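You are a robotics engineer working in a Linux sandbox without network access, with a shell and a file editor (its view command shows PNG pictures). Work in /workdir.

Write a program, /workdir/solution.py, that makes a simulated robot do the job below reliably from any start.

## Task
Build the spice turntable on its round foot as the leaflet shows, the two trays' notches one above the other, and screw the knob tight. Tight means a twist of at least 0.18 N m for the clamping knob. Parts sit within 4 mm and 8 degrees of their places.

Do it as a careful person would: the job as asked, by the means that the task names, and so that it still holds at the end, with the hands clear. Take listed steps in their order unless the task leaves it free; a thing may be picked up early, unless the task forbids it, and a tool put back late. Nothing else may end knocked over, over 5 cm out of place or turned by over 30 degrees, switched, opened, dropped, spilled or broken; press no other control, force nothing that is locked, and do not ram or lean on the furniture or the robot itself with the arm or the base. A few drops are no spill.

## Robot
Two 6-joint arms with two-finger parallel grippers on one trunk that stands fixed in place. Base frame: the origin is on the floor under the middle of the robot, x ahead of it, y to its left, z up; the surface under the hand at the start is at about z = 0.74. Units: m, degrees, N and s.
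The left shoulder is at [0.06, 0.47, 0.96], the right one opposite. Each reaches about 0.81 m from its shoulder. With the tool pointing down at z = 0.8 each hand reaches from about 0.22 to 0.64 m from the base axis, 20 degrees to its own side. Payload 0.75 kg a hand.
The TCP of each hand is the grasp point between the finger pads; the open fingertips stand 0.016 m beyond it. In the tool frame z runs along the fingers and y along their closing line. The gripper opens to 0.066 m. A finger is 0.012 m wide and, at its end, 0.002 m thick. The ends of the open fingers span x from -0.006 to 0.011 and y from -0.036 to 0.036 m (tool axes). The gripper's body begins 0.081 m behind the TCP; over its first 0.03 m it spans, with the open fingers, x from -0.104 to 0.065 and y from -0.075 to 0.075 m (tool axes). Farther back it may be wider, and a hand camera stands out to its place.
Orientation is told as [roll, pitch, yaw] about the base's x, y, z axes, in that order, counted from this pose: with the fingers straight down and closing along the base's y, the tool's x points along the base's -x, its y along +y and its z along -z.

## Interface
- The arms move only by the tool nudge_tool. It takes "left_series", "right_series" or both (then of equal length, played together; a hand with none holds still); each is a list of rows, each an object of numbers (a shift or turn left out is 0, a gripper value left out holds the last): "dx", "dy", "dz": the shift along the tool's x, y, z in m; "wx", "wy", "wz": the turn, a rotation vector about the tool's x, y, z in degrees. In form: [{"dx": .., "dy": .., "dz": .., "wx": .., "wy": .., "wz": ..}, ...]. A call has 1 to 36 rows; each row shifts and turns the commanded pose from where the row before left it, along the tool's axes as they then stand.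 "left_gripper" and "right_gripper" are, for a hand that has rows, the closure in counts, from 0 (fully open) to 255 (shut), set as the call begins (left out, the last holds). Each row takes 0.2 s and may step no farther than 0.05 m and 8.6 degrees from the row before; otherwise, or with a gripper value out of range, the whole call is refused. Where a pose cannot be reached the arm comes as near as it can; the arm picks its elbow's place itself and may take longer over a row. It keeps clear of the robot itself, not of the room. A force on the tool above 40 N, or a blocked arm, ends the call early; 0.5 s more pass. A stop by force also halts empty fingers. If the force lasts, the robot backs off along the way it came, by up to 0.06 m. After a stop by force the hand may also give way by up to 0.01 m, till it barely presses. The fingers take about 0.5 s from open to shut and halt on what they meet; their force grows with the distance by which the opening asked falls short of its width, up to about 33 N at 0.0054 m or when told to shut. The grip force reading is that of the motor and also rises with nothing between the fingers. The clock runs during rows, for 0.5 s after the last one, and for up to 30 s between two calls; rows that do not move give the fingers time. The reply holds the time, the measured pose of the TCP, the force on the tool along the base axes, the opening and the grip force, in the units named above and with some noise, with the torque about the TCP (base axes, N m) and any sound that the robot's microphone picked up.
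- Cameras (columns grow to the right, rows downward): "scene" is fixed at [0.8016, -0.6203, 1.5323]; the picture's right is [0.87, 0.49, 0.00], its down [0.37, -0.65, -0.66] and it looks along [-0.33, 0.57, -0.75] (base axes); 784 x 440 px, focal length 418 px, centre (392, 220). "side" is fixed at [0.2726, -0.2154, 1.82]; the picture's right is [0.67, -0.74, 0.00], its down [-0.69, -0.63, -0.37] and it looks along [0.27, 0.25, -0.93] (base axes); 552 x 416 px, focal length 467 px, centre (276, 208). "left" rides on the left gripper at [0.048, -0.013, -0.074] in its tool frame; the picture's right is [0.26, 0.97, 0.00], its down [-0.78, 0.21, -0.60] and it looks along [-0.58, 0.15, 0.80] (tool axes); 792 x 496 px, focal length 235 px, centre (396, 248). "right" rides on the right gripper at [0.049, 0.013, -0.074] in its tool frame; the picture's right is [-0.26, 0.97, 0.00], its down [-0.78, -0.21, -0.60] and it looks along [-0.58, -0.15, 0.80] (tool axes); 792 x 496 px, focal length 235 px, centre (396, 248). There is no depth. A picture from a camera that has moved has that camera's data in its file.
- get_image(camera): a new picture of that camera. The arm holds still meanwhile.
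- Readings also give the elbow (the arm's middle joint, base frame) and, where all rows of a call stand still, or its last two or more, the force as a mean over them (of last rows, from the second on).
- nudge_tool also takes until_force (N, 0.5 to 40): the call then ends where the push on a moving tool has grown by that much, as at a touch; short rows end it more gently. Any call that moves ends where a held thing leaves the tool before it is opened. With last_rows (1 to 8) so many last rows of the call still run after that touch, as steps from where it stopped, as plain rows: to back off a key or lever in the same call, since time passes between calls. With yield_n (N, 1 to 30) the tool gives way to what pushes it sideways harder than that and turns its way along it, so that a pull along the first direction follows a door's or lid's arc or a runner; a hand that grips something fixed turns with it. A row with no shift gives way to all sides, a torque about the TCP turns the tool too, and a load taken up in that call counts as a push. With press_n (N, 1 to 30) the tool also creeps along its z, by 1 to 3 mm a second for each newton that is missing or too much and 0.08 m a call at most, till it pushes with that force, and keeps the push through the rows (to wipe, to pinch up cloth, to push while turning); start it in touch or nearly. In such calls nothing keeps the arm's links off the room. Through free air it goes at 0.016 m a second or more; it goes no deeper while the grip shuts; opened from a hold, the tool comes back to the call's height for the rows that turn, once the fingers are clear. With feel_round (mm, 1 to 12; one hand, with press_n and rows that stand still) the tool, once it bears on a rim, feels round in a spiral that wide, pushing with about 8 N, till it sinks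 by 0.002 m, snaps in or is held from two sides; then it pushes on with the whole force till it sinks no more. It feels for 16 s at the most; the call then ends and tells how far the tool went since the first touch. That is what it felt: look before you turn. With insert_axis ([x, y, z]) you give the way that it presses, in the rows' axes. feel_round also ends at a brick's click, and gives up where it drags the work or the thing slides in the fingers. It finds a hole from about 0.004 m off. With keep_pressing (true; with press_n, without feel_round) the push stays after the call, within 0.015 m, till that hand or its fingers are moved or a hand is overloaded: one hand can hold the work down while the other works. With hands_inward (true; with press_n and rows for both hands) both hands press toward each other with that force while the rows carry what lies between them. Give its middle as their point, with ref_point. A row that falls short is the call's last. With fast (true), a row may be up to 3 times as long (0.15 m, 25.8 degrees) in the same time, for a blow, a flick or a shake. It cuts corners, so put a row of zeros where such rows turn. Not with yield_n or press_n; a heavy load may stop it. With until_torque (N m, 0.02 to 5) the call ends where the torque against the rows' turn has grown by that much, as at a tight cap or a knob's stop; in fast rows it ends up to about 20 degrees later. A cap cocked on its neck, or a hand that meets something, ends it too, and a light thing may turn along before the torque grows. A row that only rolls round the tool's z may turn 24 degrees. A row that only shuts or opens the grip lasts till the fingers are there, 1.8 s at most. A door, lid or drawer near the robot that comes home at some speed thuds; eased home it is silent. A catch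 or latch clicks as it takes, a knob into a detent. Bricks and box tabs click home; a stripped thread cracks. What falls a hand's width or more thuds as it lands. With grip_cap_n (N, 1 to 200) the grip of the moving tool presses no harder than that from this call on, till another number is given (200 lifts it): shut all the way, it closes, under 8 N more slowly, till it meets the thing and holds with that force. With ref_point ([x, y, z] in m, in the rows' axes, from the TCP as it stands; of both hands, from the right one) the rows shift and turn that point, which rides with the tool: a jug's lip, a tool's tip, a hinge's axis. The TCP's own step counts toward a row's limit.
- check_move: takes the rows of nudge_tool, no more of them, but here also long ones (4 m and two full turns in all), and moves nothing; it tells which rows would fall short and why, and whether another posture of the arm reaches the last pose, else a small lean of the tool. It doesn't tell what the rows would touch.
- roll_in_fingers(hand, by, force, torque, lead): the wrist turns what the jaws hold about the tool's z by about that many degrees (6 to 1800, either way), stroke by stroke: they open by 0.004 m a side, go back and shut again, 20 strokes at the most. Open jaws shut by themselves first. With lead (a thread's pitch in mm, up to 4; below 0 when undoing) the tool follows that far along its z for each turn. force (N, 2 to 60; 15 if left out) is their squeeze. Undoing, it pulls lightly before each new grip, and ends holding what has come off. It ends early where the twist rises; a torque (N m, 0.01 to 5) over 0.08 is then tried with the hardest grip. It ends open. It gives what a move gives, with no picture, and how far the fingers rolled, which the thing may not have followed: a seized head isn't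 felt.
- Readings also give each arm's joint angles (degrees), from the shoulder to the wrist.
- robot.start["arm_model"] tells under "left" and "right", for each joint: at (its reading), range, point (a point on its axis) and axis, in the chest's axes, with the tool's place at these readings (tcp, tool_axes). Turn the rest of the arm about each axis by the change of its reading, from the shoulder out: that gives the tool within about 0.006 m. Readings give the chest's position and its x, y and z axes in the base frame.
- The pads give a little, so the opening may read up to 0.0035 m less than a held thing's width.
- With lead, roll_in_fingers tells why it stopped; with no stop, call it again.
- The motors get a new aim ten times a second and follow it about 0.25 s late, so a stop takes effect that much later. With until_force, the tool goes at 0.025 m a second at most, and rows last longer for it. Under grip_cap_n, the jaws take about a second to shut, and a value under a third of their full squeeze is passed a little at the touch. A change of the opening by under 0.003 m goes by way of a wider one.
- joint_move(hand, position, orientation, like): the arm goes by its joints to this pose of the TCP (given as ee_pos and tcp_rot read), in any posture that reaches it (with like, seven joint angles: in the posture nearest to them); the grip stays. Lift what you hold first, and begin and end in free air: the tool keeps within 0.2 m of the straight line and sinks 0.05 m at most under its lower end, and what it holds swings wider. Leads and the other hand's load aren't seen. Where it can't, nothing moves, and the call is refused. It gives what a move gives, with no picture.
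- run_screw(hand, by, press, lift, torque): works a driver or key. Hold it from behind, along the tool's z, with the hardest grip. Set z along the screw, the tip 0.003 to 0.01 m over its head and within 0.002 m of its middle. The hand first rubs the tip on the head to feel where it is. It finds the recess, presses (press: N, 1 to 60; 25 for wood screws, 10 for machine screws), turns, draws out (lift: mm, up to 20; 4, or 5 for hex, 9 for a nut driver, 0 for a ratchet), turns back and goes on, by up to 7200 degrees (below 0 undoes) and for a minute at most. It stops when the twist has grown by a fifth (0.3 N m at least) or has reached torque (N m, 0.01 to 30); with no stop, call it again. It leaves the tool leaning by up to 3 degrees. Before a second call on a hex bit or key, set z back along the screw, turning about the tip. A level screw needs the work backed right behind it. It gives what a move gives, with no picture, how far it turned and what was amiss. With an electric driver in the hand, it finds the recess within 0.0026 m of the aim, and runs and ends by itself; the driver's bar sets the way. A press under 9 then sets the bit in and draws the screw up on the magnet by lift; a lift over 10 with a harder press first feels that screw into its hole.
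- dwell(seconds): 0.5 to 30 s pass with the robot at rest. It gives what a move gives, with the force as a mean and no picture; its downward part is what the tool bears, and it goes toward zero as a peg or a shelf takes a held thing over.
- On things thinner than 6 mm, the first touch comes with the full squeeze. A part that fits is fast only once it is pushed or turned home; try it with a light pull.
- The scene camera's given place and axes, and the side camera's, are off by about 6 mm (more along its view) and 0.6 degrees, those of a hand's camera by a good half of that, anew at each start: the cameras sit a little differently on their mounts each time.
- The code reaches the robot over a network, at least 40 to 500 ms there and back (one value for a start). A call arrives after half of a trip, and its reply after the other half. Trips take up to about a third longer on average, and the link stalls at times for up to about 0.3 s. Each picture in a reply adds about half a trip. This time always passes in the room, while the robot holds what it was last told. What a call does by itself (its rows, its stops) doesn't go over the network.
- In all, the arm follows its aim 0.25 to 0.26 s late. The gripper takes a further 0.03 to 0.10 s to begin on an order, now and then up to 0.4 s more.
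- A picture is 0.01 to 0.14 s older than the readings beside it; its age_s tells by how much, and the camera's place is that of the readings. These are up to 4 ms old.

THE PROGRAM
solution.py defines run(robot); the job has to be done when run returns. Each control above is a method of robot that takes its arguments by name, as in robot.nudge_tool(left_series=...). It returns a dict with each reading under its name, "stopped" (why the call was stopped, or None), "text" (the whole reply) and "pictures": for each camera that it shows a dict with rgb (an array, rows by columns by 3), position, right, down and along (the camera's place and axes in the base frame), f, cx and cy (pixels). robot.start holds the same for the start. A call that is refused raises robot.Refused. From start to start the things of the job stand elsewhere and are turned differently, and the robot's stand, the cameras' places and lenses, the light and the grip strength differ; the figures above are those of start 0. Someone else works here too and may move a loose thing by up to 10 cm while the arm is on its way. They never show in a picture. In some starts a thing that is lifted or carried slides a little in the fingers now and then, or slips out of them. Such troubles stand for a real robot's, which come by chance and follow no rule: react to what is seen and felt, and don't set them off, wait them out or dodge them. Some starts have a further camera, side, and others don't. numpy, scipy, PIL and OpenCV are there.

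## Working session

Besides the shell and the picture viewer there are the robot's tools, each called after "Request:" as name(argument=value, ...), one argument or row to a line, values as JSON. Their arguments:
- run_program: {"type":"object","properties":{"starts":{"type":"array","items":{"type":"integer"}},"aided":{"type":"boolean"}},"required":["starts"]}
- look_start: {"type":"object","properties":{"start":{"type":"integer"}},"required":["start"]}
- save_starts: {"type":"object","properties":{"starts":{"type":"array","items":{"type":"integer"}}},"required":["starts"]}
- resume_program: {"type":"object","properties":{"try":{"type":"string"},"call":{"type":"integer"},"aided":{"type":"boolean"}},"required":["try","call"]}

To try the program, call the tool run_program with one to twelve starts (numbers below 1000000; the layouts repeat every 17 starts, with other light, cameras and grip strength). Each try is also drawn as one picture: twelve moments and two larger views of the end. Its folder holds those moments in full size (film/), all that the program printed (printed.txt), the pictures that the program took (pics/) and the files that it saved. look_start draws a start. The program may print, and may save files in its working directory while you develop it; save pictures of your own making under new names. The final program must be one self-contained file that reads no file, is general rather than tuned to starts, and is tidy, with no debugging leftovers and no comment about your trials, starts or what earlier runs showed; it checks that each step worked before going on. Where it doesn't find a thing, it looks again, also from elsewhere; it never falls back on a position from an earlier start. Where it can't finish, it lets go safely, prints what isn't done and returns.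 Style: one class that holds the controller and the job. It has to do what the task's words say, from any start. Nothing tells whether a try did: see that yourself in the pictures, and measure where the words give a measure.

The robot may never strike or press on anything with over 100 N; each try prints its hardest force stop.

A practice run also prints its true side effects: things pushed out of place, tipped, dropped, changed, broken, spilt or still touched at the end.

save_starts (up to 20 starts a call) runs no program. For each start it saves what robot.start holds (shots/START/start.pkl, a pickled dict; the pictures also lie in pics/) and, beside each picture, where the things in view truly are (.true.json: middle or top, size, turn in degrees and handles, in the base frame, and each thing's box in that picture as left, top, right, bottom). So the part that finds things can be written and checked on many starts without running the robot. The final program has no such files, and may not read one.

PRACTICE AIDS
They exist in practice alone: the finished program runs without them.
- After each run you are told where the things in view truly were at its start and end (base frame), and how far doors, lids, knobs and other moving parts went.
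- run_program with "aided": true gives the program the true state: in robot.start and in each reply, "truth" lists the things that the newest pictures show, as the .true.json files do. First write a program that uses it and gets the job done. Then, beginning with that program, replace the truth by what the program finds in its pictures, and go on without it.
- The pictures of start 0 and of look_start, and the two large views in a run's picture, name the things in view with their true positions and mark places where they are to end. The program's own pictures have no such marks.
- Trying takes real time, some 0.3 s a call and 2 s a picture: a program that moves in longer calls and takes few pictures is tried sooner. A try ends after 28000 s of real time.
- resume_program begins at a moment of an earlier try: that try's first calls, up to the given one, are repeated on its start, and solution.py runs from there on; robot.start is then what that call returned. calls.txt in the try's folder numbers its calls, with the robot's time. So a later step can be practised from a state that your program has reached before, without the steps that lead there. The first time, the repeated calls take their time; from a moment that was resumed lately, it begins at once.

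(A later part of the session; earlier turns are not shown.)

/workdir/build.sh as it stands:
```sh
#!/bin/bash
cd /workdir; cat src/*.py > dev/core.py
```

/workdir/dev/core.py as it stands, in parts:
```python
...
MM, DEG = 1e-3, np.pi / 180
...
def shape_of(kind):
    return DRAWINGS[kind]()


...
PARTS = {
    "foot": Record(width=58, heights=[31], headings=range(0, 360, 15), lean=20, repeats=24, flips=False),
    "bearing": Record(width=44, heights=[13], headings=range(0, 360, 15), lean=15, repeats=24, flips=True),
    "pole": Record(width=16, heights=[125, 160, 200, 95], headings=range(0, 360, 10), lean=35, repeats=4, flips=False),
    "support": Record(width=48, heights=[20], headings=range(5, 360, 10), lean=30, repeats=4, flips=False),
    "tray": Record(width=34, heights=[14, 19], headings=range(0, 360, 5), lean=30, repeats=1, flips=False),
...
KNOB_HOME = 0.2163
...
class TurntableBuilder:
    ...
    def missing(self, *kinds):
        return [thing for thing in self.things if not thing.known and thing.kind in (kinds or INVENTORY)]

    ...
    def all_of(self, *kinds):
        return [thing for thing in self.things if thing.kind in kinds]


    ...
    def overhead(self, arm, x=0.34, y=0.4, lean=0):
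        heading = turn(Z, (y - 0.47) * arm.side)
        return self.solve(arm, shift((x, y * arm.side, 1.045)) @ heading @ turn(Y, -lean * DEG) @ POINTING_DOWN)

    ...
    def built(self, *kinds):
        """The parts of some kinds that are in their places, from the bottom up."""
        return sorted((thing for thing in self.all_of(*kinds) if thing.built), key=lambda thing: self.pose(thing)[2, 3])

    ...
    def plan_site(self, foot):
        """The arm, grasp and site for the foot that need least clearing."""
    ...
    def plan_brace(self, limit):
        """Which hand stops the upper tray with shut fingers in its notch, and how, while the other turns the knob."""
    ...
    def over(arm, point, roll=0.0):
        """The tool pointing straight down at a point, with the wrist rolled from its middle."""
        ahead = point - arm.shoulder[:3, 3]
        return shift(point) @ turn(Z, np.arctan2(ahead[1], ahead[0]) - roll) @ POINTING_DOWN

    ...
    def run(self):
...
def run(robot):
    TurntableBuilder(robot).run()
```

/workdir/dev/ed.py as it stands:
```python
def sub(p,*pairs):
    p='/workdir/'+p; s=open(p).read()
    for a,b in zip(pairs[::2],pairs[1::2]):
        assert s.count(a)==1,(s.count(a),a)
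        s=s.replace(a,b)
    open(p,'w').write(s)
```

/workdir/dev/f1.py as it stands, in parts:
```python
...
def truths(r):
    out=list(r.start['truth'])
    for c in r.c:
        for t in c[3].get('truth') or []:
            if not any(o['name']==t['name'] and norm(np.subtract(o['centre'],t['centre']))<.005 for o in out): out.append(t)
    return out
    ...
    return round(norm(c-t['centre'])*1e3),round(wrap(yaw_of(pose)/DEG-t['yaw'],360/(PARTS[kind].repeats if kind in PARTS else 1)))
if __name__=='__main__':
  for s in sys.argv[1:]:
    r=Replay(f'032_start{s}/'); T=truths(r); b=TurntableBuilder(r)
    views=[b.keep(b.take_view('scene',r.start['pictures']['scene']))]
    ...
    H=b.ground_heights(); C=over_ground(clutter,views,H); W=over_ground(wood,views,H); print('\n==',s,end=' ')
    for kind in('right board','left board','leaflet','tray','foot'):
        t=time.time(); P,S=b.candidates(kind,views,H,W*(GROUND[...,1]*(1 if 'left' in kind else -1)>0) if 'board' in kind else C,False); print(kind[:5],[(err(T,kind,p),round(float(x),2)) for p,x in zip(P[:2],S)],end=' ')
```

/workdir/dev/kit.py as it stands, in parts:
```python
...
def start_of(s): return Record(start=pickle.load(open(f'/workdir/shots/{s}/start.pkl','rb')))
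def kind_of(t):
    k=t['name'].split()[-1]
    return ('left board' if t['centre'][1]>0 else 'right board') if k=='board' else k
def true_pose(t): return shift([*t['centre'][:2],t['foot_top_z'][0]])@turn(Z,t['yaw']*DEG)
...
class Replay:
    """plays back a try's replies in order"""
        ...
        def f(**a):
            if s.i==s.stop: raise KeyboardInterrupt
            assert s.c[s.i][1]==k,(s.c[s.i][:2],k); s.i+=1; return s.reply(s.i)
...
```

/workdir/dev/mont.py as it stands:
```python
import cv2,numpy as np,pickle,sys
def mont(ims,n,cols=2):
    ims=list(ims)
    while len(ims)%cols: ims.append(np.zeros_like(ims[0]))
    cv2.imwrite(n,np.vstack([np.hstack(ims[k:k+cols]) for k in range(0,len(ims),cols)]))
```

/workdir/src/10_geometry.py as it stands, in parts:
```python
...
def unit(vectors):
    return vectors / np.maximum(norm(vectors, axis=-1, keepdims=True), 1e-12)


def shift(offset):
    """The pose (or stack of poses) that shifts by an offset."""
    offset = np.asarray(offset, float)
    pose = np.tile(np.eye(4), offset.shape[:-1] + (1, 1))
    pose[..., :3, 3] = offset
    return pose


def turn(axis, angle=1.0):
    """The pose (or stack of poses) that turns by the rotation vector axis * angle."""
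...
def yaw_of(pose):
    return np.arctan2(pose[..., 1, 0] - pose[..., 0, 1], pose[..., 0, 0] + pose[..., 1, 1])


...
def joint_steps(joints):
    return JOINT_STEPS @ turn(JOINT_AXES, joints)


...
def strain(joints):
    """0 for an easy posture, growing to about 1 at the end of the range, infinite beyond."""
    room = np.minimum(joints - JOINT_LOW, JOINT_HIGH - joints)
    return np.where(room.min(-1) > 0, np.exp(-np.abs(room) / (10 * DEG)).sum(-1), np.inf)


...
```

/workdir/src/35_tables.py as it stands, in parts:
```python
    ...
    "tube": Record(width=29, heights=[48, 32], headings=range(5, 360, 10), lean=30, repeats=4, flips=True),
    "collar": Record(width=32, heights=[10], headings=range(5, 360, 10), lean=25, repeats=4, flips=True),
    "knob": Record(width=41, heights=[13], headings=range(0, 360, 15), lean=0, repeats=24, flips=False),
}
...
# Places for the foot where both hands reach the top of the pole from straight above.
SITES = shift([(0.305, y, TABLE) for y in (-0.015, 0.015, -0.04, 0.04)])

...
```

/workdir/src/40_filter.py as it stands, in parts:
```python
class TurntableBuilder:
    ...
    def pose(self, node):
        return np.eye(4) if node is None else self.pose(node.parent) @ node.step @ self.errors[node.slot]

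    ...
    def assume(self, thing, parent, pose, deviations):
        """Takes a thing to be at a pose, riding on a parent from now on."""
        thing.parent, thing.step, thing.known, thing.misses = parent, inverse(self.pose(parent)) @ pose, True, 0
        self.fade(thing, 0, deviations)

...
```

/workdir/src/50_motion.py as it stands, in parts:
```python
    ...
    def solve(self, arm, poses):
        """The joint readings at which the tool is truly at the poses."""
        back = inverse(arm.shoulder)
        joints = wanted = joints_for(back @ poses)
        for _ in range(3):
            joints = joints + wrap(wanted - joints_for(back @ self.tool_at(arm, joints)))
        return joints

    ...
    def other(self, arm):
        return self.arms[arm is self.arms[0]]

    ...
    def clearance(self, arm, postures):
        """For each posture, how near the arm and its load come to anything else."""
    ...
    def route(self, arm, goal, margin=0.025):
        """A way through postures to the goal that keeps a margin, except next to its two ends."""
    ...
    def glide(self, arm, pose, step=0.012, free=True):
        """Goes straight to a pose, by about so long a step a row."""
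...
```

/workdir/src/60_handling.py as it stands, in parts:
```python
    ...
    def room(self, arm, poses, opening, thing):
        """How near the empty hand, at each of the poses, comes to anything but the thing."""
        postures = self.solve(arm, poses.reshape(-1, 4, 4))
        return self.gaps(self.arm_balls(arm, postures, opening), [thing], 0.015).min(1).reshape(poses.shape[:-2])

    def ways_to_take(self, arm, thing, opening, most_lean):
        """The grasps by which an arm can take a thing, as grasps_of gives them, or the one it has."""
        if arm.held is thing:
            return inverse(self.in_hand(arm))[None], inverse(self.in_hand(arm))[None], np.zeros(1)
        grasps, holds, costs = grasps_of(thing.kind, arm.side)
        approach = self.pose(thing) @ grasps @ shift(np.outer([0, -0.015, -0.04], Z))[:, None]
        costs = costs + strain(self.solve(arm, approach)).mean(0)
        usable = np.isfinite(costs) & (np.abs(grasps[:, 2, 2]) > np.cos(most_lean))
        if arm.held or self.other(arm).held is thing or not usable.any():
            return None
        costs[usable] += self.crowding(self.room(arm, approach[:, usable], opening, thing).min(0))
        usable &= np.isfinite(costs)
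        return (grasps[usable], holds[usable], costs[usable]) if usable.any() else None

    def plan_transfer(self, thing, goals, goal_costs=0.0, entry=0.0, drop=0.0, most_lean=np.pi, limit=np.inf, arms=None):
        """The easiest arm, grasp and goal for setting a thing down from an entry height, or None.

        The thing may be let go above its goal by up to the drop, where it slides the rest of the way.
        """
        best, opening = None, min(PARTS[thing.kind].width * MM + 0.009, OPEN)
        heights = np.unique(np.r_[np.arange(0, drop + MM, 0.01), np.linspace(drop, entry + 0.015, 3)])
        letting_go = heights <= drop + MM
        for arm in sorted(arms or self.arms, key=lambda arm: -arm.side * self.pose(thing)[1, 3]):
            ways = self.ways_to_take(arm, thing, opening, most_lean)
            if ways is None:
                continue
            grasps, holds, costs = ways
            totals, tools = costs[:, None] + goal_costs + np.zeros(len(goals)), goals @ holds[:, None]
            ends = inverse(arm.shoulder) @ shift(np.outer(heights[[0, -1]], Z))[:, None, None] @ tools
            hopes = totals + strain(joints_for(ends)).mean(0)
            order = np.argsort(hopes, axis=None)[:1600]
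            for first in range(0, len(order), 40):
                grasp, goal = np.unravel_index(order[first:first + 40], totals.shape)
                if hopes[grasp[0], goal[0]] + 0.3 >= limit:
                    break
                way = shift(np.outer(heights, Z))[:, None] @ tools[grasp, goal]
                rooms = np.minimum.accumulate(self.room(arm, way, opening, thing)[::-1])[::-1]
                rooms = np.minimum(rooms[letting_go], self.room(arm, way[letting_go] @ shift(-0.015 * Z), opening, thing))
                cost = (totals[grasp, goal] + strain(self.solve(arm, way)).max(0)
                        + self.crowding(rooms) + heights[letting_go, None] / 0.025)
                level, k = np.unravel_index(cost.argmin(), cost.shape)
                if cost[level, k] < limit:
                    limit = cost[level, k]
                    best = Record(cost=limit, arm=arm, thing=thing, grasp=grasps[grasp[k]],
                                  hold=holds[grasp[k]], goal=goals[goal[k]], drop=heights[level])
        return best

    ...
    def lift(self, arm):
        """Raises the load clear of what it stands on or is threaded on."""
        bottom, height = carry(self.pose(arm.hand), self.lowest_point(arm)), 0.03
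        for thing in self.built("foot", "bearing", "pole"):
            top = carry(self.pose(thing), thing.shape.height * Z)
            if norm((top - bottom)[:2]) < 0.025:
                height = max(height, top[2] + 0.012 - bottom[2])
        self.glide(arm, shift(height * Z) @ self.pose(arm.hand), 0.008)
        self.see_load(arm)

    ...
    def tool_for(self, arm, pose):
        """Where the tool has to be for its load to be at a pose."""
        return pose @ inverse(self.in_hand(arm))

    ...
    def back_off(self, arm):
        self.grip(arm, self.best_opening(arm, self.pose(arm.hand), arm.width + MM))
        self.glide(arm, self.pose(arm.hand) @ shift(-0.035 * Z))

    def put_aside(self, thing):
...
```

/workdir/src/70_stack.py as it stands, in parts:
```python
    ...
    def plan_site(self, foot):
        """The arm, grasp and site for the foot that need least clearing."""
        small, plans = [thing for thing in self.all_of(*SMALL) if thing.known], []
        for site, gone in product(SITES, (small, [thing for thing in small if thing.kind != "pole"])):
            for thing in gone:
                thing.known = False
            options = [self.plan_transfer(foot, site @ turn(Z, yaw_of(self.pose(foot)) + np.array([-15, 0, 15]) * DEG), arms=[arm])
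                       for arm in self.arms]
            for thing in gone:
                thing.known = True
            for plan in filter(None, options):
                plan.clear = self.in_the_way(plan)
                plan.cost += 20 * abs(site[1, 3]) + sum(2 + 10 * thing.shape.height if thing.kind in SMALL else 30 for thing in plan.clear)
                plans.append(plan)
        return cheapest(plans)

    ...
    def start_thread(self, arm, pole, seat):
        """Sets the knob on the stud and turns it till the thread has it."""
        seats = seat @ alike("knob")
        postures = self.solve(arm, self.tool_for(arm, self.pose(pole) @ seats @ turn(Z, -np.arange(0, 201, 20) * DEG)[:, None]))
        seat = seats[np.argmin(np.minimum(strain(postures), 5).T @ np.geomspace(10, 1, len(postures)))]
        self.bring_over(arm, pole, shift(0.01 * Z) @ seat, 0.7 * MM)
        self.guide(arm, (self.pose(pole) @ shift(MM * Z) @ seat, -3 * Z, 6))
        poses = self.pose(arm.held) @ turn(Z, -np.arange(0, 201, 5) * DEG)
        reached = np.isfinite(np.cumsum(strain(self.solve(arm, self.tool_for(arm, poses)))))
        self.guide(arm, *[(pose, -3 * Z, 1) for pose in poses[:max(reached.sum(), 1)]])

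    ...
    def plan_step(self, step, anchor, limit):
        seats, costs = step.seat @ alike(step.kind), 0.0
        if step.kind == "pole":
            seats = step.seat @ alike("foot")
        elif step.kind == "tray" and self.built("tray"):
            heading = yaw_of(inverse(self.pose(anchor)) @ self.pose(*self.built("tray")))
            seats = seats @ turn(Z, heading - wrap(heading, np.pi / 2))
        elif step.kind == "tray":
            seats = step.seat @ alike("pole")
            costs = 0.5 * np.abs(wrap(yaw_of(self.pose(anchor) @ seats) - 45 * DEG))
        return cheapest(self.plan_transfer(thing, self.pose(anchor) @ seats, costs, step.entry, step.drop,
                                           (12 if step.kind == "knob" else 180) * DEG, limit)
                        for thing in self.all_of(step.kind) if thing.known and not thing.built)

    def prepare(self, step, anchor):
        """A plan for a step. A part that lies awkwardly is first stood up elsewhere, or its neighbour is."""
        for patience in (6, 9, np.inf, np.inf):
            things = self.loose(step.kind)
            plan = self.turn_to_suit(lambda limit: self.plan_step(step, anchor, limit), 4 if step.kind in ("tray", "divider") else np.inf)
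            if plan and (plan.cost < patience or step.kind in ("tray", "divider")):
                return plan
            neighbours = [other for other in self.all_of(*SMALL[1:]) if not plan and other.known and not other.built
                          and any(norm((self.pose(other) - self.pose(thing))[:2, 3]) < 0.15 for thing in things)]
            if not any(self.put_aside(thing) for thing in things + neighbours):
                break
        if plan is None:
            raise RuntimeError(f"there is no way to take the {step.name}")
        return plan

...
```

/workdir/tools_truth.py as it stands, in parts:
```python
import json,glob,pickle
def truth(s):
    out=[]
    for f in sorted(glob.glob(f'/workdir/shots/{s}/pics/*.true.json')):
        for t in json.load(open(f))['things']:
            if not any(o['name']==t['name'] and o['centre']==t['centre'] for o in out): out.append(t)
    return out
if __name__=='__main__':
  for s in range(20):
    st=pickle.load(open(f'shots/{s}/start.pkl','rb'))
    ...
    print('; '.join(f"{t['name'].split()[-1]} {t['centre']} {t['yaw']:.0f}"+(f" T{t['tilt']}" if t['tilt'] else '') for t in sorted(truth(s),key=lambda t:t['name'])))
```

```bash
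cd /workdir && export OMP_NUM_THREADS=1; cat > dev/mock.py <<'E'
from kit import *
from f1 import truths
from tools_truth import truth
import traceback
class Mock(TurntableBuilder):
    n=0; target=0.041
    def setj(s,a,q):
        a.joints=np.array(q)
        for l,st in zip(a.links,joint_steps(a.joints)): l.step=st
    def drive(s,a,path,free=True): s.n+=1; a.push=np.zeros(3); s.setj(a,path[-1])
    def guide(s,a,*st): super().guide(a,*[(p,0*Z,n) for p,_,n in st])
    def roll(s,a,g):
        s.n+=1; s.setj(a,a.joints+np.eye(6)[5]*g); a.twist=.4*(a.width<.045)
        k=s.built('knob')[0]; k.step[2,3]=KNOB_HOME
    def grip(s,a,o): s.n+=1; a.width=max(o,s.target) if not getattr(s,'bracing',0) or a is not s.bracing else o
    def close_on(s,p):
        s.target=PARTS[p.thing.kind].width*MM-.0003; g=p.grasp
        print(f"{p.thing.kind[:3]}{p.arm.name[0].upper()}{p.cost:.1f}/{round(float(np.arctan2(-g[2,0],abs(g[2,2]))/DEG))}",end=' '); super().close_on(p)
    def look(s,name): s.n+=1; return Record(matches={t.slot:1 for t in s.things})
    def find_heading(s): pass
    def search(s): raise RuntimeError('search')
    def calibrate(s):
        for a in s.arms: s.setj(a,s.overhead(a))
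    def spin(s,p,a): print(f'SPIN{a/DEG:.0f}:',end=''); super().spin(p,a)
    def put_aside(s,t): print('ASIDE:',end=''); return super().put_aside(t)
    def tighten(s): p=s.plan_brace(np.inf); print('brace',p and (p.arm.name,round(p.cost,1)),end=' '); s.bracing=p and p.arm; super().tighten(); s.bracing=None
    def note_trouble(s,e):
        print('\n  TROUBLE',e,[f.name for f in traceback.extract_tb(e.__traceback__)][1:]); s.tr=getattr(s,'tr',0)+1
        if s.tr>2: raise KeyError
    def note_done(s,n):
        if time.time()-s.t>15: print(f'({time.time()-s.t:.0f}s)',end=' ')
        s.t=time.time(); sys.stdout.flush()
def make(s):
    r=start_of(s); r.Refused=ValueError; b=Mock(r); b.t=time.time()
    T=truths(Replay(f'032_start{s}/')) if os.path.exists(f'/workdir/runs/032_start{s}') else truth(s)
    for t in T:
        k=kind_of(t); P=true_pose(t)
        if t['tilt']: P=shift(t['centre'])@turn(Z,t['yaw']*DEG)@turn(X,t['tilt']*DEG)@shift(-shape_of(k).middle)
        b.assume(b.missing(k)[0],None,P,np.zeros(6))
    b.assume(b.missing('leaflet')[0],None,shift(b.pose(b.all_of('right board')[0])[:3,3]+(.18,.284,0)),np.zeros(6))
    return b
if __name__=='__main__':
  for s in map(int,sys.argv[1:]):
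    print('==',s,end=' '); t=time.time(); b=make(s)
    try: b.run()
    except KeyError: pass
    print('| calls',b.n,round(time.time()-t),'s')
E
timeout 550 python3 dev/mock.py 8 0
```

```text
== 8 fooL0.6/20 beaL1.5/10 polL0.4/40 supR1.5/50 traL2.2/30 divL0.7/25 divL0.9/25 tubL0.2/30 supL0.2/30 traR1.3/35 divR0.5/25 divR0.9/20 colR2.0/35 knoR0.7/10 
  TROUBLE the right arm does not reach ['install', 'let_go', 'back_off', 'glide', 'check_reach']

  TROUBLE the right arm does not reach ['recover', 'back_off', 'glide', 'check_reach']

  TROUBLE the right arm does not reach ['recover', 'back_off', 'glide', 'check_reach']
| calls 363 36 s
== 0 ASIDE:polL0.4/35 ASIDE:beaL0.9/15 fooL32.7/45 beaL1.5/10 polL0.2/35 supR1.5/50 traL2.2/30 divL0.8/25 divR0.8/25 tubL0.3/30 supL0.5/30 traR1.2/25 divL0.5/15 divR0.9/20 colL1.3/15 knoR0.8/10 
  TROUBLE the right arm does not reach ['install', 'let_go', 'back_off', 'glide', 'check_reach']

  TROUBLE the right arm does not reach ['recover', 'back_off', 'glide', 'check_reach']

  TROUBLE the right arm does not reach ['recover', 'back_off', 'glide', 'check_reach']
| calls 429 36 s
```

```bash
cd /workdir && export OMP_NUM_THREADS=1; cat > /tmp/t.py <<'E'
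import sys; sys.path.insert(0,'/workdir/dev')
from mock import *
b=make(0); a=b.arms[1]
for y in (-.04,-.015,0,.015):
    for z in (1.0,1.01,1.04,1.06):
        q=b.solve(a,b.over(a,np.array([.305,y,z]))); print(y,z,np.round(q/DEG),round(float(strain(q)),2))
foot=b.all_of('foot')[0]; p=b.plan_site(foot); print([t.kind for t in p.clear],p.goal[:3,3],b.pose(foot)[:3,3],b.pose(b.all_of('right board')[0])[:3,3])
E
python3 /tmp/t.py
```

```text
-0.04 1.0 [ 60.  28. -29.  -0.  91.   0.] 0.1
-0.04 1.01 [ 60.  28. -31.   0.  93.   0.] 0.11
-0.04 1.04 [ 60.  29. -38.   0.  99.  -0.] 0.19
-0.04 1.06 [ 60.  30. -44.   0. 104.  -0.] 0.29
-0.015 1.0 [ 62.  34. -39.  -0.  95.   0.] 0.17
-0.015 1.01 [ 62.  34. -41.  -0.  97.   0.] 0.2
-0.015 1.04 [ 62.  36. -51.  -0. 104.   0.] 0.4
-0.015 1.06 [ 62.  39. -60.  -0. 110.  -0.] 0.82
0 1.0 [ 62.  38. -46.  -0.  98.  -0.] 0.27
0 1.01 [ 62.  39. -49.  -0. 100.  -0.] 0.34
0 1.04 [ 62.  43. -62.  -0. 109.   0.] 0.92
0 1.06 [ 62.  49. -79.  -0. 119.  -0.] inf
0.015 1.0 [ 63.  44. -56.   0. 102.  -0.] 0.54
0.015 1.01 [ 63.  45. -60.   0. 105.   0.] 0.77
0.015 1.04 [ 63.  52. -79.   0. 117.  -0.] inf
0.015 1.06 [ 63.  50. -79.   0. 119.   0.] inf
['pole', 'tube', 'bearing'] [ 0.3  -0.01  0.74] [0.63 0.02 0.74] [ 0.59 -0.23  0.74]
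```

```bash
cd /workdir && export OMP_NUM_THREADS=1; python3 - <<'E'
import sys; sys.path.insert(0,'dev')
from ed import sub
sub('src/35_tables.py','(-0.015, 0.015, -0.04, 0.04)','(-0.03, 0.03, -0.06, 0.06)')
sub('src/60_handling.py','''        self.glide(arm, self.pose(arm.hand) @ shift(-0.035 * Z))
''','''        way = self.pose(arm.hand) @ shift(np.outer([-0.035, -0.027, -0.02, -0.012, 0], Z))
        self.glide(arm, way[np.isfinite(strain(self.solve(arm, way))).argmax()])
''')
sub('src/70_stack.py','(12 if step.kind == "knob" else 180)','(6 if step.kind == "knob" else 180)',
'self.solve(arm, self.tool_for(arm, poses)))))','self.solve(arm, shift(0.02 * Z) @ self.tool_for(arm, poses)))))')
sub('dev/mock.py','    def tighten(s)','''    def plan_site(s,f):
        p=super().plan_site(f); print(p and (round(float(p.goal[1,3]),2),[t.kind for t in p.clear]),end=' '); return p
    def tighten(s)''')
E
./build.sh; (timeout 550 python3 dev/mock.py 0 1 2 3 4 5 6 7 8 > /tmp/a.txt 2>&1 & timeout 550 python3 dev/mock.py 9 10 11 12 13 14 15 16 > /tmp/b.txt 2>&1; wait); cat /tmp/a.txt /tmp/b.txt | sed "s/'//g"
```

```text
== 0 (0.03, [pole, tube, bearing]) ASIDE:polL0.4/35 (0.03, [stand, bearing]) ASIDE:beaL0.9/15 (0.03, [stand]) fooL33.0/45 beaL1.5/10 polL0.2/35 supR1.5/50 traL2.1/30 divL0.9/25 divR0.6/25 tubL0.3/30 supL0.5/30 SPIN80:supL0.2/20 traR0.8/30 divR0.4/20 divL0.6/15 colL1.2/20 SPIN120:colL0.4/20 ASIDE:knoR1.0/5 ASIDE:knoR0.7/0 ASIDE:knoR0.7/0 ASIDE:knoR0.7/0 
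  TROUBLE there is no way to take the knob [install, prepare]
ASIDE:knoR0.7/0 ASIDE:knoR0.7/0 ASIDE:knoR0.7/0 ASIDE:knoR0.7/0 
  TROUBLE there is no way to take the knob [install, prepare]
ASIDE:knoR0.7/0 ASIDE:knoR0.7/0 ASIDE:knoR0.7/0 ASIDE:knoR0.7/0 
  TROUBLE there is no way to take the knob [install, prepare]
| calls 654 45 s
== 1 (-0.03, [bearing, collar]) ASIDE:beaL0.9/15 (-0.03, [collar]) ASIDE:colR1.7/20 (-0.03, []) fooL1.1/20 beaL1.6/10 polR0.2/35 supL1.6/50 traR1.6/30 divL1.4/30 divR0.6/25 tubL0.3/30 supR0.8/35 traL1.5/25 divR0.5/20 divL3.5/-30 colR1.3/20 SPIN40:colR0.3/20 ASIDE:knoL2.1/10 ASIDE:knoL0.8/0 ASIDE:knoL0.8/0 ASIDE:knoL0.8/0 
  TROUBLE there is no way to take the knob [install, prepare]
ASIDE:knoL0.8/0 ASIDE:knoL0.8/0 ASIDE:knoL0.8/0 ASIDE:knoL0.8/0 
  TROUBLE there is no way to take the knob [install, prepare]
ASIDE:knoL0.8/0 ASIDE:knoL0.8/0 ASIDE:knoL0.8/0 ASIDE:knoL0.8/0 
  TROUBLE there is no way to take the knob [install, prepare]
| calls 650 46 s
== 2 (-0.03, [collar]) ASIDE:colR1.5/20 (-0.03, []) fooR2.1/35 beaL1.7/10 polL5.9/75 supR1.6/50 traR2.6/30 divR0.7/25 divR0.7/25 tubL0.3/30 supL0.2/30 traL5.1/-45 divL0.7/25 divL0.7/25 colR1.3/20 knoR0.5/5 brace (left, np.float64(1.2)) | calls 423 22 s
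== 3 (0.03, [stand, bearing, collar]) ASIDE:beaL0.9/15 (0.03, [stand, collar]) ASIDE:colL2.0/20 (0.03, [stand]) fooL33.1/45 beaL1.5/10 polR0.3/35 supL1.9/50 traL2.0/40 divR0.6/25 divR0.7/25 tubL0.3/30 supR0.2/30 traR1.6/25 divL0.6/15 divL0.6/20 colL1.2/20 SPIN160:colL0.4/20 ASIDE:knoR0.7/0 ASIDE:knoR0.7/0 ASIDE:knoR0.7/0 ASIDE:knoR0.7/0 
  TROUBLE there is no way to take the knob [install, prepare]
ASIDE:knoR0.7/0 ASIDE:knoR0.7/0 ASIDE:knoR0.7/0 ASIDE:knoR0.7/0 
  TROUBLE there is no way to take the knob [install, prepare]
ASIDE:knoR0.7/0 ASIDE:knoR0.7/0 ASIDE:knoR0.7/0 ASIDE:knoR0.7/0 
  TROUBLE there is no way to take the knob [install, prepare]
| calls 644 27 s
== 4 (0.03, [support, bearing]) ASIDE:supL0.6/30 (0.03, [bearing]) ASIDE:beaR1.3/20 (0.03, []) fooL1.6/30 beaR1.6/10 polR0.4/40 supL1.5/50 traL2.2/40 divR0.6/25 divR0.7/25 tubL0.3/30 supL0.2/30 traR1.1/25 divL0.5/20 divL0.5/20 colR1.2/20 SPIN160:colL0.5/20 ASIDE:knoR0.7/0 ASIDE:knoR0.7/0 ASIDE:knoR0.7/0 ASIDE:knoR0.7/0 
  TROUBLE there is no way to take the knob [install, prepare]
ASIDE:knoR0.7/0 ASIDE:knoR0.7/0 ASIDE:knoR0.7/0 ASIDE:knoR0.7/0 
  TROUBLE there is no way to take the knob [install, prepare]
ASIDE:knoR0.7/0 ASIDE:knoR0.7/0 ASIDE:knoR0.7/0 ASIDE:knoR0.7/0 
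  TROUBLE there is no way to take the knob [install, prepare]
| calls 646 29 s
== 5 (0.03, [support]) ASIDE:supR0.7/30 (0.03, []) fooL1.3/25 beaL1.5/10 polR0.2/35 supL1.5/50 traL2.0/40 divR0.6/30 divR0.7/30 tubL0.3/30 supR0.3/30 traR1.1/25 divL0.7/15 divL0.7/15 colR1.2/20 SPIN160:colL0.5/20 knoL0.9/0 brace (right, np.float64(0.8)) | calls 442 35 s
== 6 (0.03, []) fooL0.9/20 beaL1.5/10 polR0.2/35 supL2.5/50 traL2.4/30 divR0.6/25 divR0.6/25 tubL0.4/30 supL0.7/35 SPIN40:supL0.2/20 traR1.2/35 divL0.6/20 divL0.6/15 colR1.3/25 SPIN120:colL0.5/20 ASIDE:knoR2.1/20 ASIDE:knoR0.7/0 ASIDE:knoR0.7/0 ASIDE:knoR0.7/0 
  TROUBLE there is no way to take the knob [install, prepare]
ASIDE:knoR0.7/0 ASIDE:knoR0.7/0 ASIDE:knoR0.7/0 ASIDE:knoR0.7/0 
  TROUBLE there is no way to take the knob [install, prepare]
ASIDE:knoR0.7/0 ASIDE:knoR0.7/0 ASIDE:knoR0.7/0 ASIDE:knoR0.7/0 
  TROUBLE there is no way to take the knob [install, prepare]
| calls 607 25 s
== 7 (0.06, [stand, knob]) ASIDE:knoL1.3/-10 (0.06, [stand]) fooL33.6/45 beaL1.7/10 polR0.2/35 supL1.5/50 traR1.9/30 divR0.6/25 divR0.6/25 tubL0.5/30 supR0.5/30 traL0.7/30 divL0.5/15 divL0.5/20 colR1.5/25 SPIN160:colL0.4/20 knoL0.5/0 brace (right, np.float64(0.9)) | calls 445 31 s
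== 8 (0.03, []) fooL0.9/20 beaL1.5/10 polL0.4/40 supR1.5/50 traL2.2/30 divL0.7/25 divL0.9/25 tubL0.2/30 supL0.2/30 traR1.3/35 divR0.6/25 divR1.7/35 colR2.0/35 ASIDE:knoR0.7/0 ASIDE:knoR0.7/0 ASIDE:knoR0.7/0 ASIDE:knoR0.7/0 
  TROUBLE there is no way to take the knob [install, prepare]
ASIDE:knoR0.7/0 ASIDE:knoR0.7/0 ASIDE:knoR0.7/0 ASIDE:knoR0.7/0 
  TROUBLE there is no way to take the knob [install, prepare]
ASIDE:knoR0.7/0 ASIDE:knoR0.7/0 ASIDE:knoR0.7/0 ASIDE:knoR0.7/0 
  TROUBLE there is no way to take the knob [install, prepare]
| calls 568 22 s
== 9 (0.03, [bearing]) ASIDE:beaL1.1/15 (0.03, []) fooL1.8/35 beaL1.6/10 polR0.4/40 supL1.5/50 traL1.8/30 divL1.0/25 divR0.6/25 tubL0.3/30 supR5.0/-30 SPIN-80:supL0.2/20 traR1.6/25 divL0.6/15 divR0.8/25 colR1.2/25 ASIDE:knoR0.9/5 ASIDE:knoR0.7/0 ASIDE:knoR0.7/0 ASIDE:knoR0.7/0 
  TROUBLE there is no way to take the knob [install, prepare]
ASIDE:knoR0.7/0 ASIDE:knoR0.7/0 ASIDE:knoR0.7/0 ASIDE:knoR0.7/0 
  TROUBLE there is no way to take the knob [install, prepare]
ASIDE:knoR0.7/0 ASIDE:knoR0.7/0 ASIDE:knoR0.7/0 ASIDE:knoR0.7/0 
  TROUBLE there is no way to take the knob [install, prepare]
| calls 625 39 s
== 10 (0.06, [support]) ASIDE:supR1.1/25 (0.06, []) fooL1.8/25 beaL1.5/10 polR0.3/35 supL1.7/50 traL2.0/30 divR0.6/30 divR0.7/30 tubL0.6/30 supR0.4/30 traR1.8/20 divL0.6/15 divL0.6/15 colR1.3/20 SPIN160:colL0.4/20 ASIDE:knoR0.8/0 ASIDE:knoR0.8/0 ASIDE:knoR0.8/0 ASIDE:knoR0.8/0 
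  TROUBLE there is no way to take the knob [install, prepare]
ASIDE:knoR0.8/0 ASIDE:knoR0.8/0 ASIDE:knoR0.8/0 ASIDE:knoR0.8/0 
  TROUBLE there is no way to take the knob [install, prepare]
ASIDE:knoR0.8/0 ASIDE:knoR0.8/0 ASIDE:knoR0.8/0 ASIDE:knoR0.8/0 
  TROUBLE there is no way to take the knob [install, prepare]
| calls 623 32 s
== 11 (0.03, [bearing]) ASIDE:beaL0.8/15 (0.03, []) fooL1.5/30 beaL1.5/10 polL1.1/50 supR1.5/50 traL2.3/30 divL0.8/25 divL1.0/25 tubL1.7/-50 supL0.2/30 SPIN-40:polL0.6/20 traR1.2/35 divR0.6/25 divR0.7/25 colR1.2/20 ASIDE:knoR0.9/-10 ASIDE:knoR0.7/0 ASIDE:knoR0.7/0 ASIDE:knoR0.7/0 
  TROUBLE there is no way to take the knob [install, prepare]
ASIDE:knoR0.7/0 ASIDE:knoR0.7/0 ASIDE:knoR0.7/0 ASIDE:knoR0.7/0 
  TROUBLE there is no way to take the knob [install, prepare]
ASIDE:knoR0.7/0 ASIDE:knoR0.7/0 ASIDE:knoR0.7/0 ASIDE:knoR0.7/0 
  TROUBLE there is no way to take the knob [install, prepare]
| calls 613 35 s
== 12 (0.03, [bearing]) ASIDE:beaL1.2/15 (0.03, []) fooL1.5/30 beaL1.6/10 polR0.2/35 supL1.5/50 traL2.1/40 divR0.6/25 divR0.6/25 tubL2.7/55 supR0.2/30 traR1.1/25 divL0.5/20 divL0.5/20 colR1.4/20 SPIN160:colL0.5/20 ASIDE:ASIDE:
  TROUBLE there is no way to take the knob [install, prepare]
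ASIDE:ASIDE:
  TROUBLE there is no way to take the knob [install, prepare]
ASIDE:ASIDE:
  TROUBLE there is no way to take the knob [install, prepare]
| calls 400 26 s
== 13 (0.03, [stand, support, collar]) ASIDE:supL0.7/25 (0.03, [stand, collar]) ASIDE:colL2.1/20 (0.03, [stand]) fooL33.1/45 beaL1.5/10 polR0.2/30 supL1.7/50 traL2.0/40 divR0.6/25 divR0.6/25 tubL0.4/25 supL0.2/30 SPIN-40:supL0.2/20 traR1.0/35 divL0.5/20 divL0.5/20 colL1.3/20 SPIN-120:colL0.4/20 ASIDE:knoR2.6/25 ASIDE:knoR0.7/0 ASIDE:knoR0.7/0 ASIDE:knoR0.7/0 
  TROUBLE there is no way to take the knob [install, prepare]
ASIDE:knoR0.7/0 ASIDE:knoR0.7/0 ASIDE:knoR0.7/0 ASIDE:knoR0.7/0 
  TROUBLE there is no way to take the knob [install, prepare]
ASIDE:knoR0.7/0 ASIDE:knoR0.7/0 ASIDE:knoR0.7/0 ASIDE:knoR0.7/0 
  TROUBLE there is no way to take the knob [install, prepare]
| calls 656 30 s
== 14 (0.03, []) fooL0.9/20 beaL1.5/10 ASIDE:polL6.5/70 
  TROUBLE the left arm does not reach [install, prepare, <genexpr>, put_aside, put_aside, pick, lift, glide, check_reach]

  TROUBLE the left arm does not reach [recover, lift, glide, check_reach]

  TROUBLE the left arm does not reach [recover, lift, glide, check_reach]
| calls 65 5 s
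== 15 (0.03, [knob]) ASIDE:knoR0.9/0 (0.03, []) fooL1.0/20 ASIDE:beaL4.0/40 beaL1.6/10 polR0.4/40 supL2.0/50 traL1.5/30 divL1.3/25 divR0.6/30 tubL0.3/25 supR1.3/25 SPIN40:supL0.2/20 traR1.8/20 divL0.6/15 divR0.5/20 colR1.3/25 SPIN-120:colL0.4/20 ASIDE:knoR0.8/0 ASIDE:knoR0.8/0 ASIDE:knoR0.8/0 ASIDE:knoR0.8/0 
  TROUBLE there is no way to take the knob [install, prepare]
ASIDE:knoR0.8/0 ASIDE:knoR0.8/0 ASIDE:knoR0.8/0 ASIDE:knoR0.8/0 
  TROUBLE there is no way to take the knob [install, prepare]
ASIDE:knoR0.8/0 ASIDE:knoR0.8/0 ASIDE:knoR0.8/0 ASIDE:knoR0.8/0 
  TROUBLE there is no way to take the knob [install, prepare]
| calls 655 29 s
== 16 (0.03, [knob]) ASIDE:knoL1.1/0 (0.03, []) fooL0.9/20 beaL2.1/10 polR1.2/50 supL2.1/30 traL2.0/40 divR0.6/30 divR0.7/30 tubL1.1/40 supR0.3/30 traR2.0/25 divL0.6/15 divL0.6/15 colR1.2/20 SPIN160:colL0.4/20 knoL0.5/5 brace (right, np.float64(0.9)) | calls 436 29 s
```

```bash
cd /workdir && export OMP_NUM_THREADS=1; python3 - <<'E'
import sys; sys.path.insert(0,'dev')
from ed import sub
sub('src/70_stack.py','''step.entry, step.drop,
                                           (6 if step.kind == "knob" else 180) * DEG, limit)''','step.entry, step.drop, limit)',
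'''        for patience in (6, 9, np.inf, np.inf):
''','''        moved = []
        while True:
''','plan.cost < patience or','plan.cost < 6 or',
'''            if not any(self.put_aside(thing) for thing in things + neighbours):
                break
''','''            moved.append(next((thing for thing in things + neighbours if thing not in moved and self.put_aside(thing)), None))
            if moved[-1] is None:
                break
''','''            options = [self.plan_transfer(foot, site @ turn(Z, yaw_of(self.pose(foot)) + np.array([-15, 0, 15]) * DEG), arms=[arm])
''','''            options = [self.plan_transfer(foot, site @ turn(Z, yaw_of(self.pose(foot)) + turns), np.abs(turns), arms=[arm])
''','''if thing.known], []
''','''if thing.known], []
        turns, knob = np.arange(-3, 4) * 15 * DEG, self.pose(*self.all_of("knob"))
''','''                plan.cost += 20 * abs(site[1, 3]) + sum(''','''                plan.cost += 20 * abs(site[1, 3]) + 2 * (site[1, 3] * knob[1, 3] < 0)
                plan.cost += sum(''')
sub('src/60_handling.py','drop=0.0, most_lean=np.pi, limit','drop=0.0, limit','self.ways_to_take(arm, thing, opening, most_lean)\n','self.ways_to_take(arm, thing, opening)\n','thing, opening, most_lean):','thing, opening, most_lean=np.pi):',
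'''                rooms = np.minimum(rooms[letting_go], self.room(arm, way[letting_go] @ shift(-0.015 * Z), opening, thing))
''','''                leaving = way[letting_go] @ shift(np.outer([-0.015, -0.035], Z))[:, None, None]
                rooms = np.minimum(rooms[letting_go], self.room(arm, leaving, opening, thing).min(0))
''','''        self.glide(arm, shift(height * Z) @ self.pose(arm.hand), 0.008)
''','''        inward = unit((arm.shoulder - self.pose(arm.hand))[:3, 3] * (1, 1, 0))
        tools = shift(height * Z + np.outer([0, 0.008, 0.02], inward)) @ self.pose(arm.hand)
        self.glide(arm, tools[np.argmin(np.minimum(strain(self.solve(arm, tools)), 9) + [0, 0.4, 0.8])], 0.008)
''')
sub('src/35_tables.py','width=41, heights=[13]','width=41, heights=[13, 18]','width=32, heights=[10]','width=32, heights=[10, 13]')
E
./build.sh; (timeout 550 python3 dev/mock.py 0 1 2 3 4 5 6 7 8 > /tmp/a.txt 2>&1 & timeout 550 python3 dev/mock.py 9 10 11 12 13 14 15 16 > /tmp/b.txt 2>&1; wait); cat /tmp/a.txt /tmp/b.txt | sed -E "s/'//g; s/ [a-z]{3}[LR][01]\.[0-9]\/[0-9]+//g; s/np.float64//"
```

```text
== 0 (0.03, [pole, bearing]) ASIDE:polL0.4/35 (0.03, [bearing]) ASIDE:beaL0.9/15 (0.03, []) fooL5.2/45 traL2.1/30 SPIN80:supL0.2/20 SPIN120:colL0.4/20 brace (right, (1.0)) 
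  TROUBLE the left arm has no clear way [tighten, tighten, travel]
brace (right, (1.0)) 
  TROUBLE the left arm has no clear way [tighten, tighten, travel]
brace (right, (1.0)) 
  TROUBLE the left arm has no clear way [tighten, tighten, travel]
| calls 457 65 s
== 1 (-0.03, [bearing, collar]) ASIDE:beaL0.9/15 (-0.03, [collar]) ASIDE:colR1.3/25 (-0.03, []) divL3.5/-30 SPIN40:colR0.3/20 
  TROUBLE the left arm has no clear way [install, pick, take_hold, close_on, close_on, travel]
knoL1.9/10 
  TROUBLE the left arm has no clear way [install, pick, take_hold, close_on, close_on, travel]
knoL1.9/10 
  TROUBLE the left arm has no clear way [install, pick, take_hold, close_on, close_on, travel]
| calls 428 58 s
== 2 (-0.03, [collar]) ASIDE:colR1.2/25 (-0.03, []) fooR2.2/35 polL5.9/75 traR2.6/30 traL5.1/-45 brace (left, (1.2)) | calls 423 24 s
== 3 (-0.03, [bearing, collar]) ASIDE:beaL0.9/15 (-0.03, [collar]) ASIDE:colR1.6/25 (-0.03, []) fooL3.2/45 traL2.2/40 brace (left, (2.0)) | calls 453 31 s
== 4 (-0.03, [support, bearing]) ASIDE:supL0.6/30 (-0.03, [bearing]) ASIDE:beaR1.3/20 (-0.03, []) traL2.2/40 brace (left, (1.7)) | calls 450 25 s
== 5 (0.03, [support]) ASIDE:supR0.7/30 (0.03, []) traL2.0/40 SPIN160:colL0.5/20 knoL0.6/-10 brace (right, (0.8)) | calls 442 35 s
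== 6 (-0.03, []) supR2.5/35 traL2.4/30 divL2.1/35 brace (left, (0.9)) | calls 399 22 s
== 7 (0.06, [knob]) ASIDE:knoL1.3/-10 (0.06, []) fooL3.8/45 SPIN160:colL0.4/20 brace (right, (0.9)) | calls 445 29 s
== 8 (-0.03, []) traL2.4/40 SPIN120:colR0.3/20 knoR0.6/-10 brace (left, (0.7)) | calls 409 33 s
== 9 (-0.03, [bearing]) ASIDE:beaL1.1/15 (-0.03, []) ASIDE:ASIDE:ASIDE:knoR1.0/5 ASIDE:ASIDE:
  TROUBLE there is no way to take the upper support [install, prepare]
ASIDE:ASIDE:ASIDE:knoR0.8/0 ASIDE:ASIDE:
  TROUBLE there is no way to take the upper support [install, prepare]
ASIDE:ASIDE:ASIDE:knoR0.8/0 ASIDE:ASIDE:
  TROUBLE there is no way to take the upper support [install, prepare]
| calls 308 35 s
== 10 (0.06, [support]) ASIDE:supR1.1/25 (0.06, []) fooL3.8/25 traL2.0/30 SPIN160:colL0.4/20 brace (right, (0.9)) 
  TROUBLE the left arm has no clear way [tighten, tighten, travel]
brace (right, (0.9)) 
  TROUBLE the left arm has no clear way [tighten, tighten, travel]
brace (right, (0.9)) 
  TROUBLE the left arm has no clear way [tighten, tighten, travel]
| calls 422 49 s
== 11 (0.03, [bearing]) ASIDE:beaL0.8/15 (0.03, []) fooL3.6/30 traL2.3/30 tubL1.7/-50 SPIN-40:polL0.6/20 knoR1.0/-10 
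  TROUBLE the right arm does not reach [install, start_thread, bring_over, line_up, settle, glide, check_reach]

  TROUBLE the right arm does not reach [install, start_thread, bring_over, line_up, settle, glide, check_reach]

  TROUBLE the right arm does not reach [install, start_thread, bring_over, line_up, settle, glide, check_reach]
| calls 411 37 s
== 12 (0.03, [bearing]) ASIDE:beaL1.2/15 (0.03, []) fooL3.6/30 traL2.1/40 tubL2.7/55 SPIN160:colL0.5/20 knoR4.4/50 brace (right, (0.7)) | calls 447 33 s
== 13 (-0.03, [support, collar]) ASIDE:supL0.7/25 (-0.03, [collar]) ASIDE:colL1.8/20 (-0.03, []) fooL3.2/45 SPIN80:supR0.2/20 knoR2.1/25 brace (left, (0.9)) | calls 471 22 s
== 14 (0.03, []) fooL2.9/20 ASIDE:polL6.5/70 traL2.1/30 SPIN80:supL0.2/20 SPIN120:colL0.4/20 knoR3.4/30 brace (right, (1.0)) | calls 450 26 s
== 15 (-0.03, [knob]) ASIDE:knoR0.9/0 (-0.03, []) ASIDE:beaL4.0/40 supL2.0/50 SPIN40:traR0.3/20 brace (left, (0.7)) | calls 458 33 s
== 16 (0.03, [knob]) ASIDE:knoL1.1/0 (0.03, []) beaL2.1/10 supL2.1/30 traL2.0/40 traR2.0/25 SPIN160:colL0.4/20 brace (right, (0.9)) | calls 436 32 s
```

```bash
cd /workdir && export OMP_NUM_THREADS=1; python3 - <<'E'
import sys; sys.path.insert(0,'dev')
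from ed import sub
sub('src/70_stack.py','''        postures = self.solve(arm, self.tool_for(arm, self.pose(pole) @ seats @ turn(Z, -np.arange(0, 201, 20) * DEG)[:, None]))
        seat = seats[np.argmin(np.minimum(strain(postures), 5).T @ np.geomspace(10, 1, len(postures)))]
''','''        poses = shift(0.02 * Z) @ self.pose(pole) @ seats @ turn(Z, -np.arange(0, 201, 10) * DEG)[:, None]
        strains = np.maximum.accumulate(strain(self.solve(arm, self.tool_for(arm, poses))))
        seat = seats[np.argmin(np.minimum(strains, 3).mean(0) + strains[0])]
''')
sub('dev/mock.py','    def tighten(s)','''    def route(s,a,g,margin=.025):
        w=super().route(a,g,margin)
        if w is None: print('\\n  noway',margin,np.round(a.joints/DEG),np.round(g/DEG),np.round(s.clearance(a,np.linspace(a.joints,g,12))*1e3),s.pose(s.other(a).hand)[:3,3])
        return w
    def tighten(s)''','s.tr>2','s.tr>0')
E
./build.sh; (timeout 550 python3 dev/mock.py 0 11 > /tmp/a.txt 2>&1 & timeout 550 python3 dev/mock.py 1 > /tmp/b.txt 2>&1; wait); cat /tmp/a.txt /tmp/b.txt | sed -E "s/'//g; s/ [a-z]{3}[LR][01]\.[0-9]\/[0-9]+//g; s/np.float64//"
```

```text
== 0 (0.03, [pole, bearing]) ASIDE:polL0.4/35 (0.03, [bearing]) ASIDE:beaL0.9/15 (0.03, []) fooL5.2/45 traL2.1/30 SPIN80:supL0.2/20 SPIN120:colL0.4/20 brace (right, (1.0)) 
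  noway 0.025 [-24. -11.  38. -34.  55.  83.] [-61.  32. -43.  -0. 101.   0.] [ 30.  30.  30.  30.  29.  18.  -8. -24. -38. -56. -57. -48.] [0.3  0.03 1.03]

  noway 0.012 [-24. -11.  38. -34.  55.  83.] [-61.  32. -43.  -0. 101.   0.] [ 30.  30.  30.  30.  29.  18.  -8. -24. -38. -56. -57. -48.] [0.3  0.03 1.03]

  TROUBLE the left arm has no clear way [tighten, tighten, travel]
| calls 447 53 s
== 11 (0.03, [bearing]) ASIDE:beaL0.8/15 (0.03, []) fooL3.6/30 traL2.3/30 tubL1.7/-50 SPIN-40:polL0.6/20 knoR1.0/-10 brace (right, (0.7)) 
  noway 0.025 [-24. -11.  38. -34.  55.  83.] [-61.  32. -43.   0. 101.   0.] [ 30.  30.  30.  30.  30.  27.   7. -23. -40. -61. -60. -47.] [0.3  0.03 1.04]

  noway 0.012 [-24. -11.  38. -34.  55.  83.] [-61.  32. -43.   0. 101.   0.] [ 30.  30.  30.  30.  30.  27.   7. -23. -40. -61. -60. -47.] [0.3  0.03 1.04]

  TROUBLE the left arm has no clear way [tighten, tighten, travel]
| calls 406 38 s
== 1 (-0.03, [bearing, collar]) ASIDE:beaL0.9/15 (-0.03, [collar]) ASIDE:colR1.3/25 (-0.03, []) divL3.5/-30 SPIN40:colR0.3/20 
  noway 0.025 [-35.  -6.  32. -32.  50.  73.] [-50.  52. -29.   0.  36. 141.] [30. 30. 30. 30. 30. 30. 26.  1. -6.  3. 16. 13.] [ 0.3  -0.26  0.96]

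  noway 0.012 [-35.  -6.  32. -32.  50.  73.] [-50.  52. -29.   0.  36. 141.] [30. 30. 30. 30. 30. 30. 26.  1. -6.  3. 16. 13.] [ 0.3  -0.26  0.96]

  TROUBLE the left arm has no clear way [install, pick, take_hold, close_on, close_on, travel]
| calls 420 55 s
```

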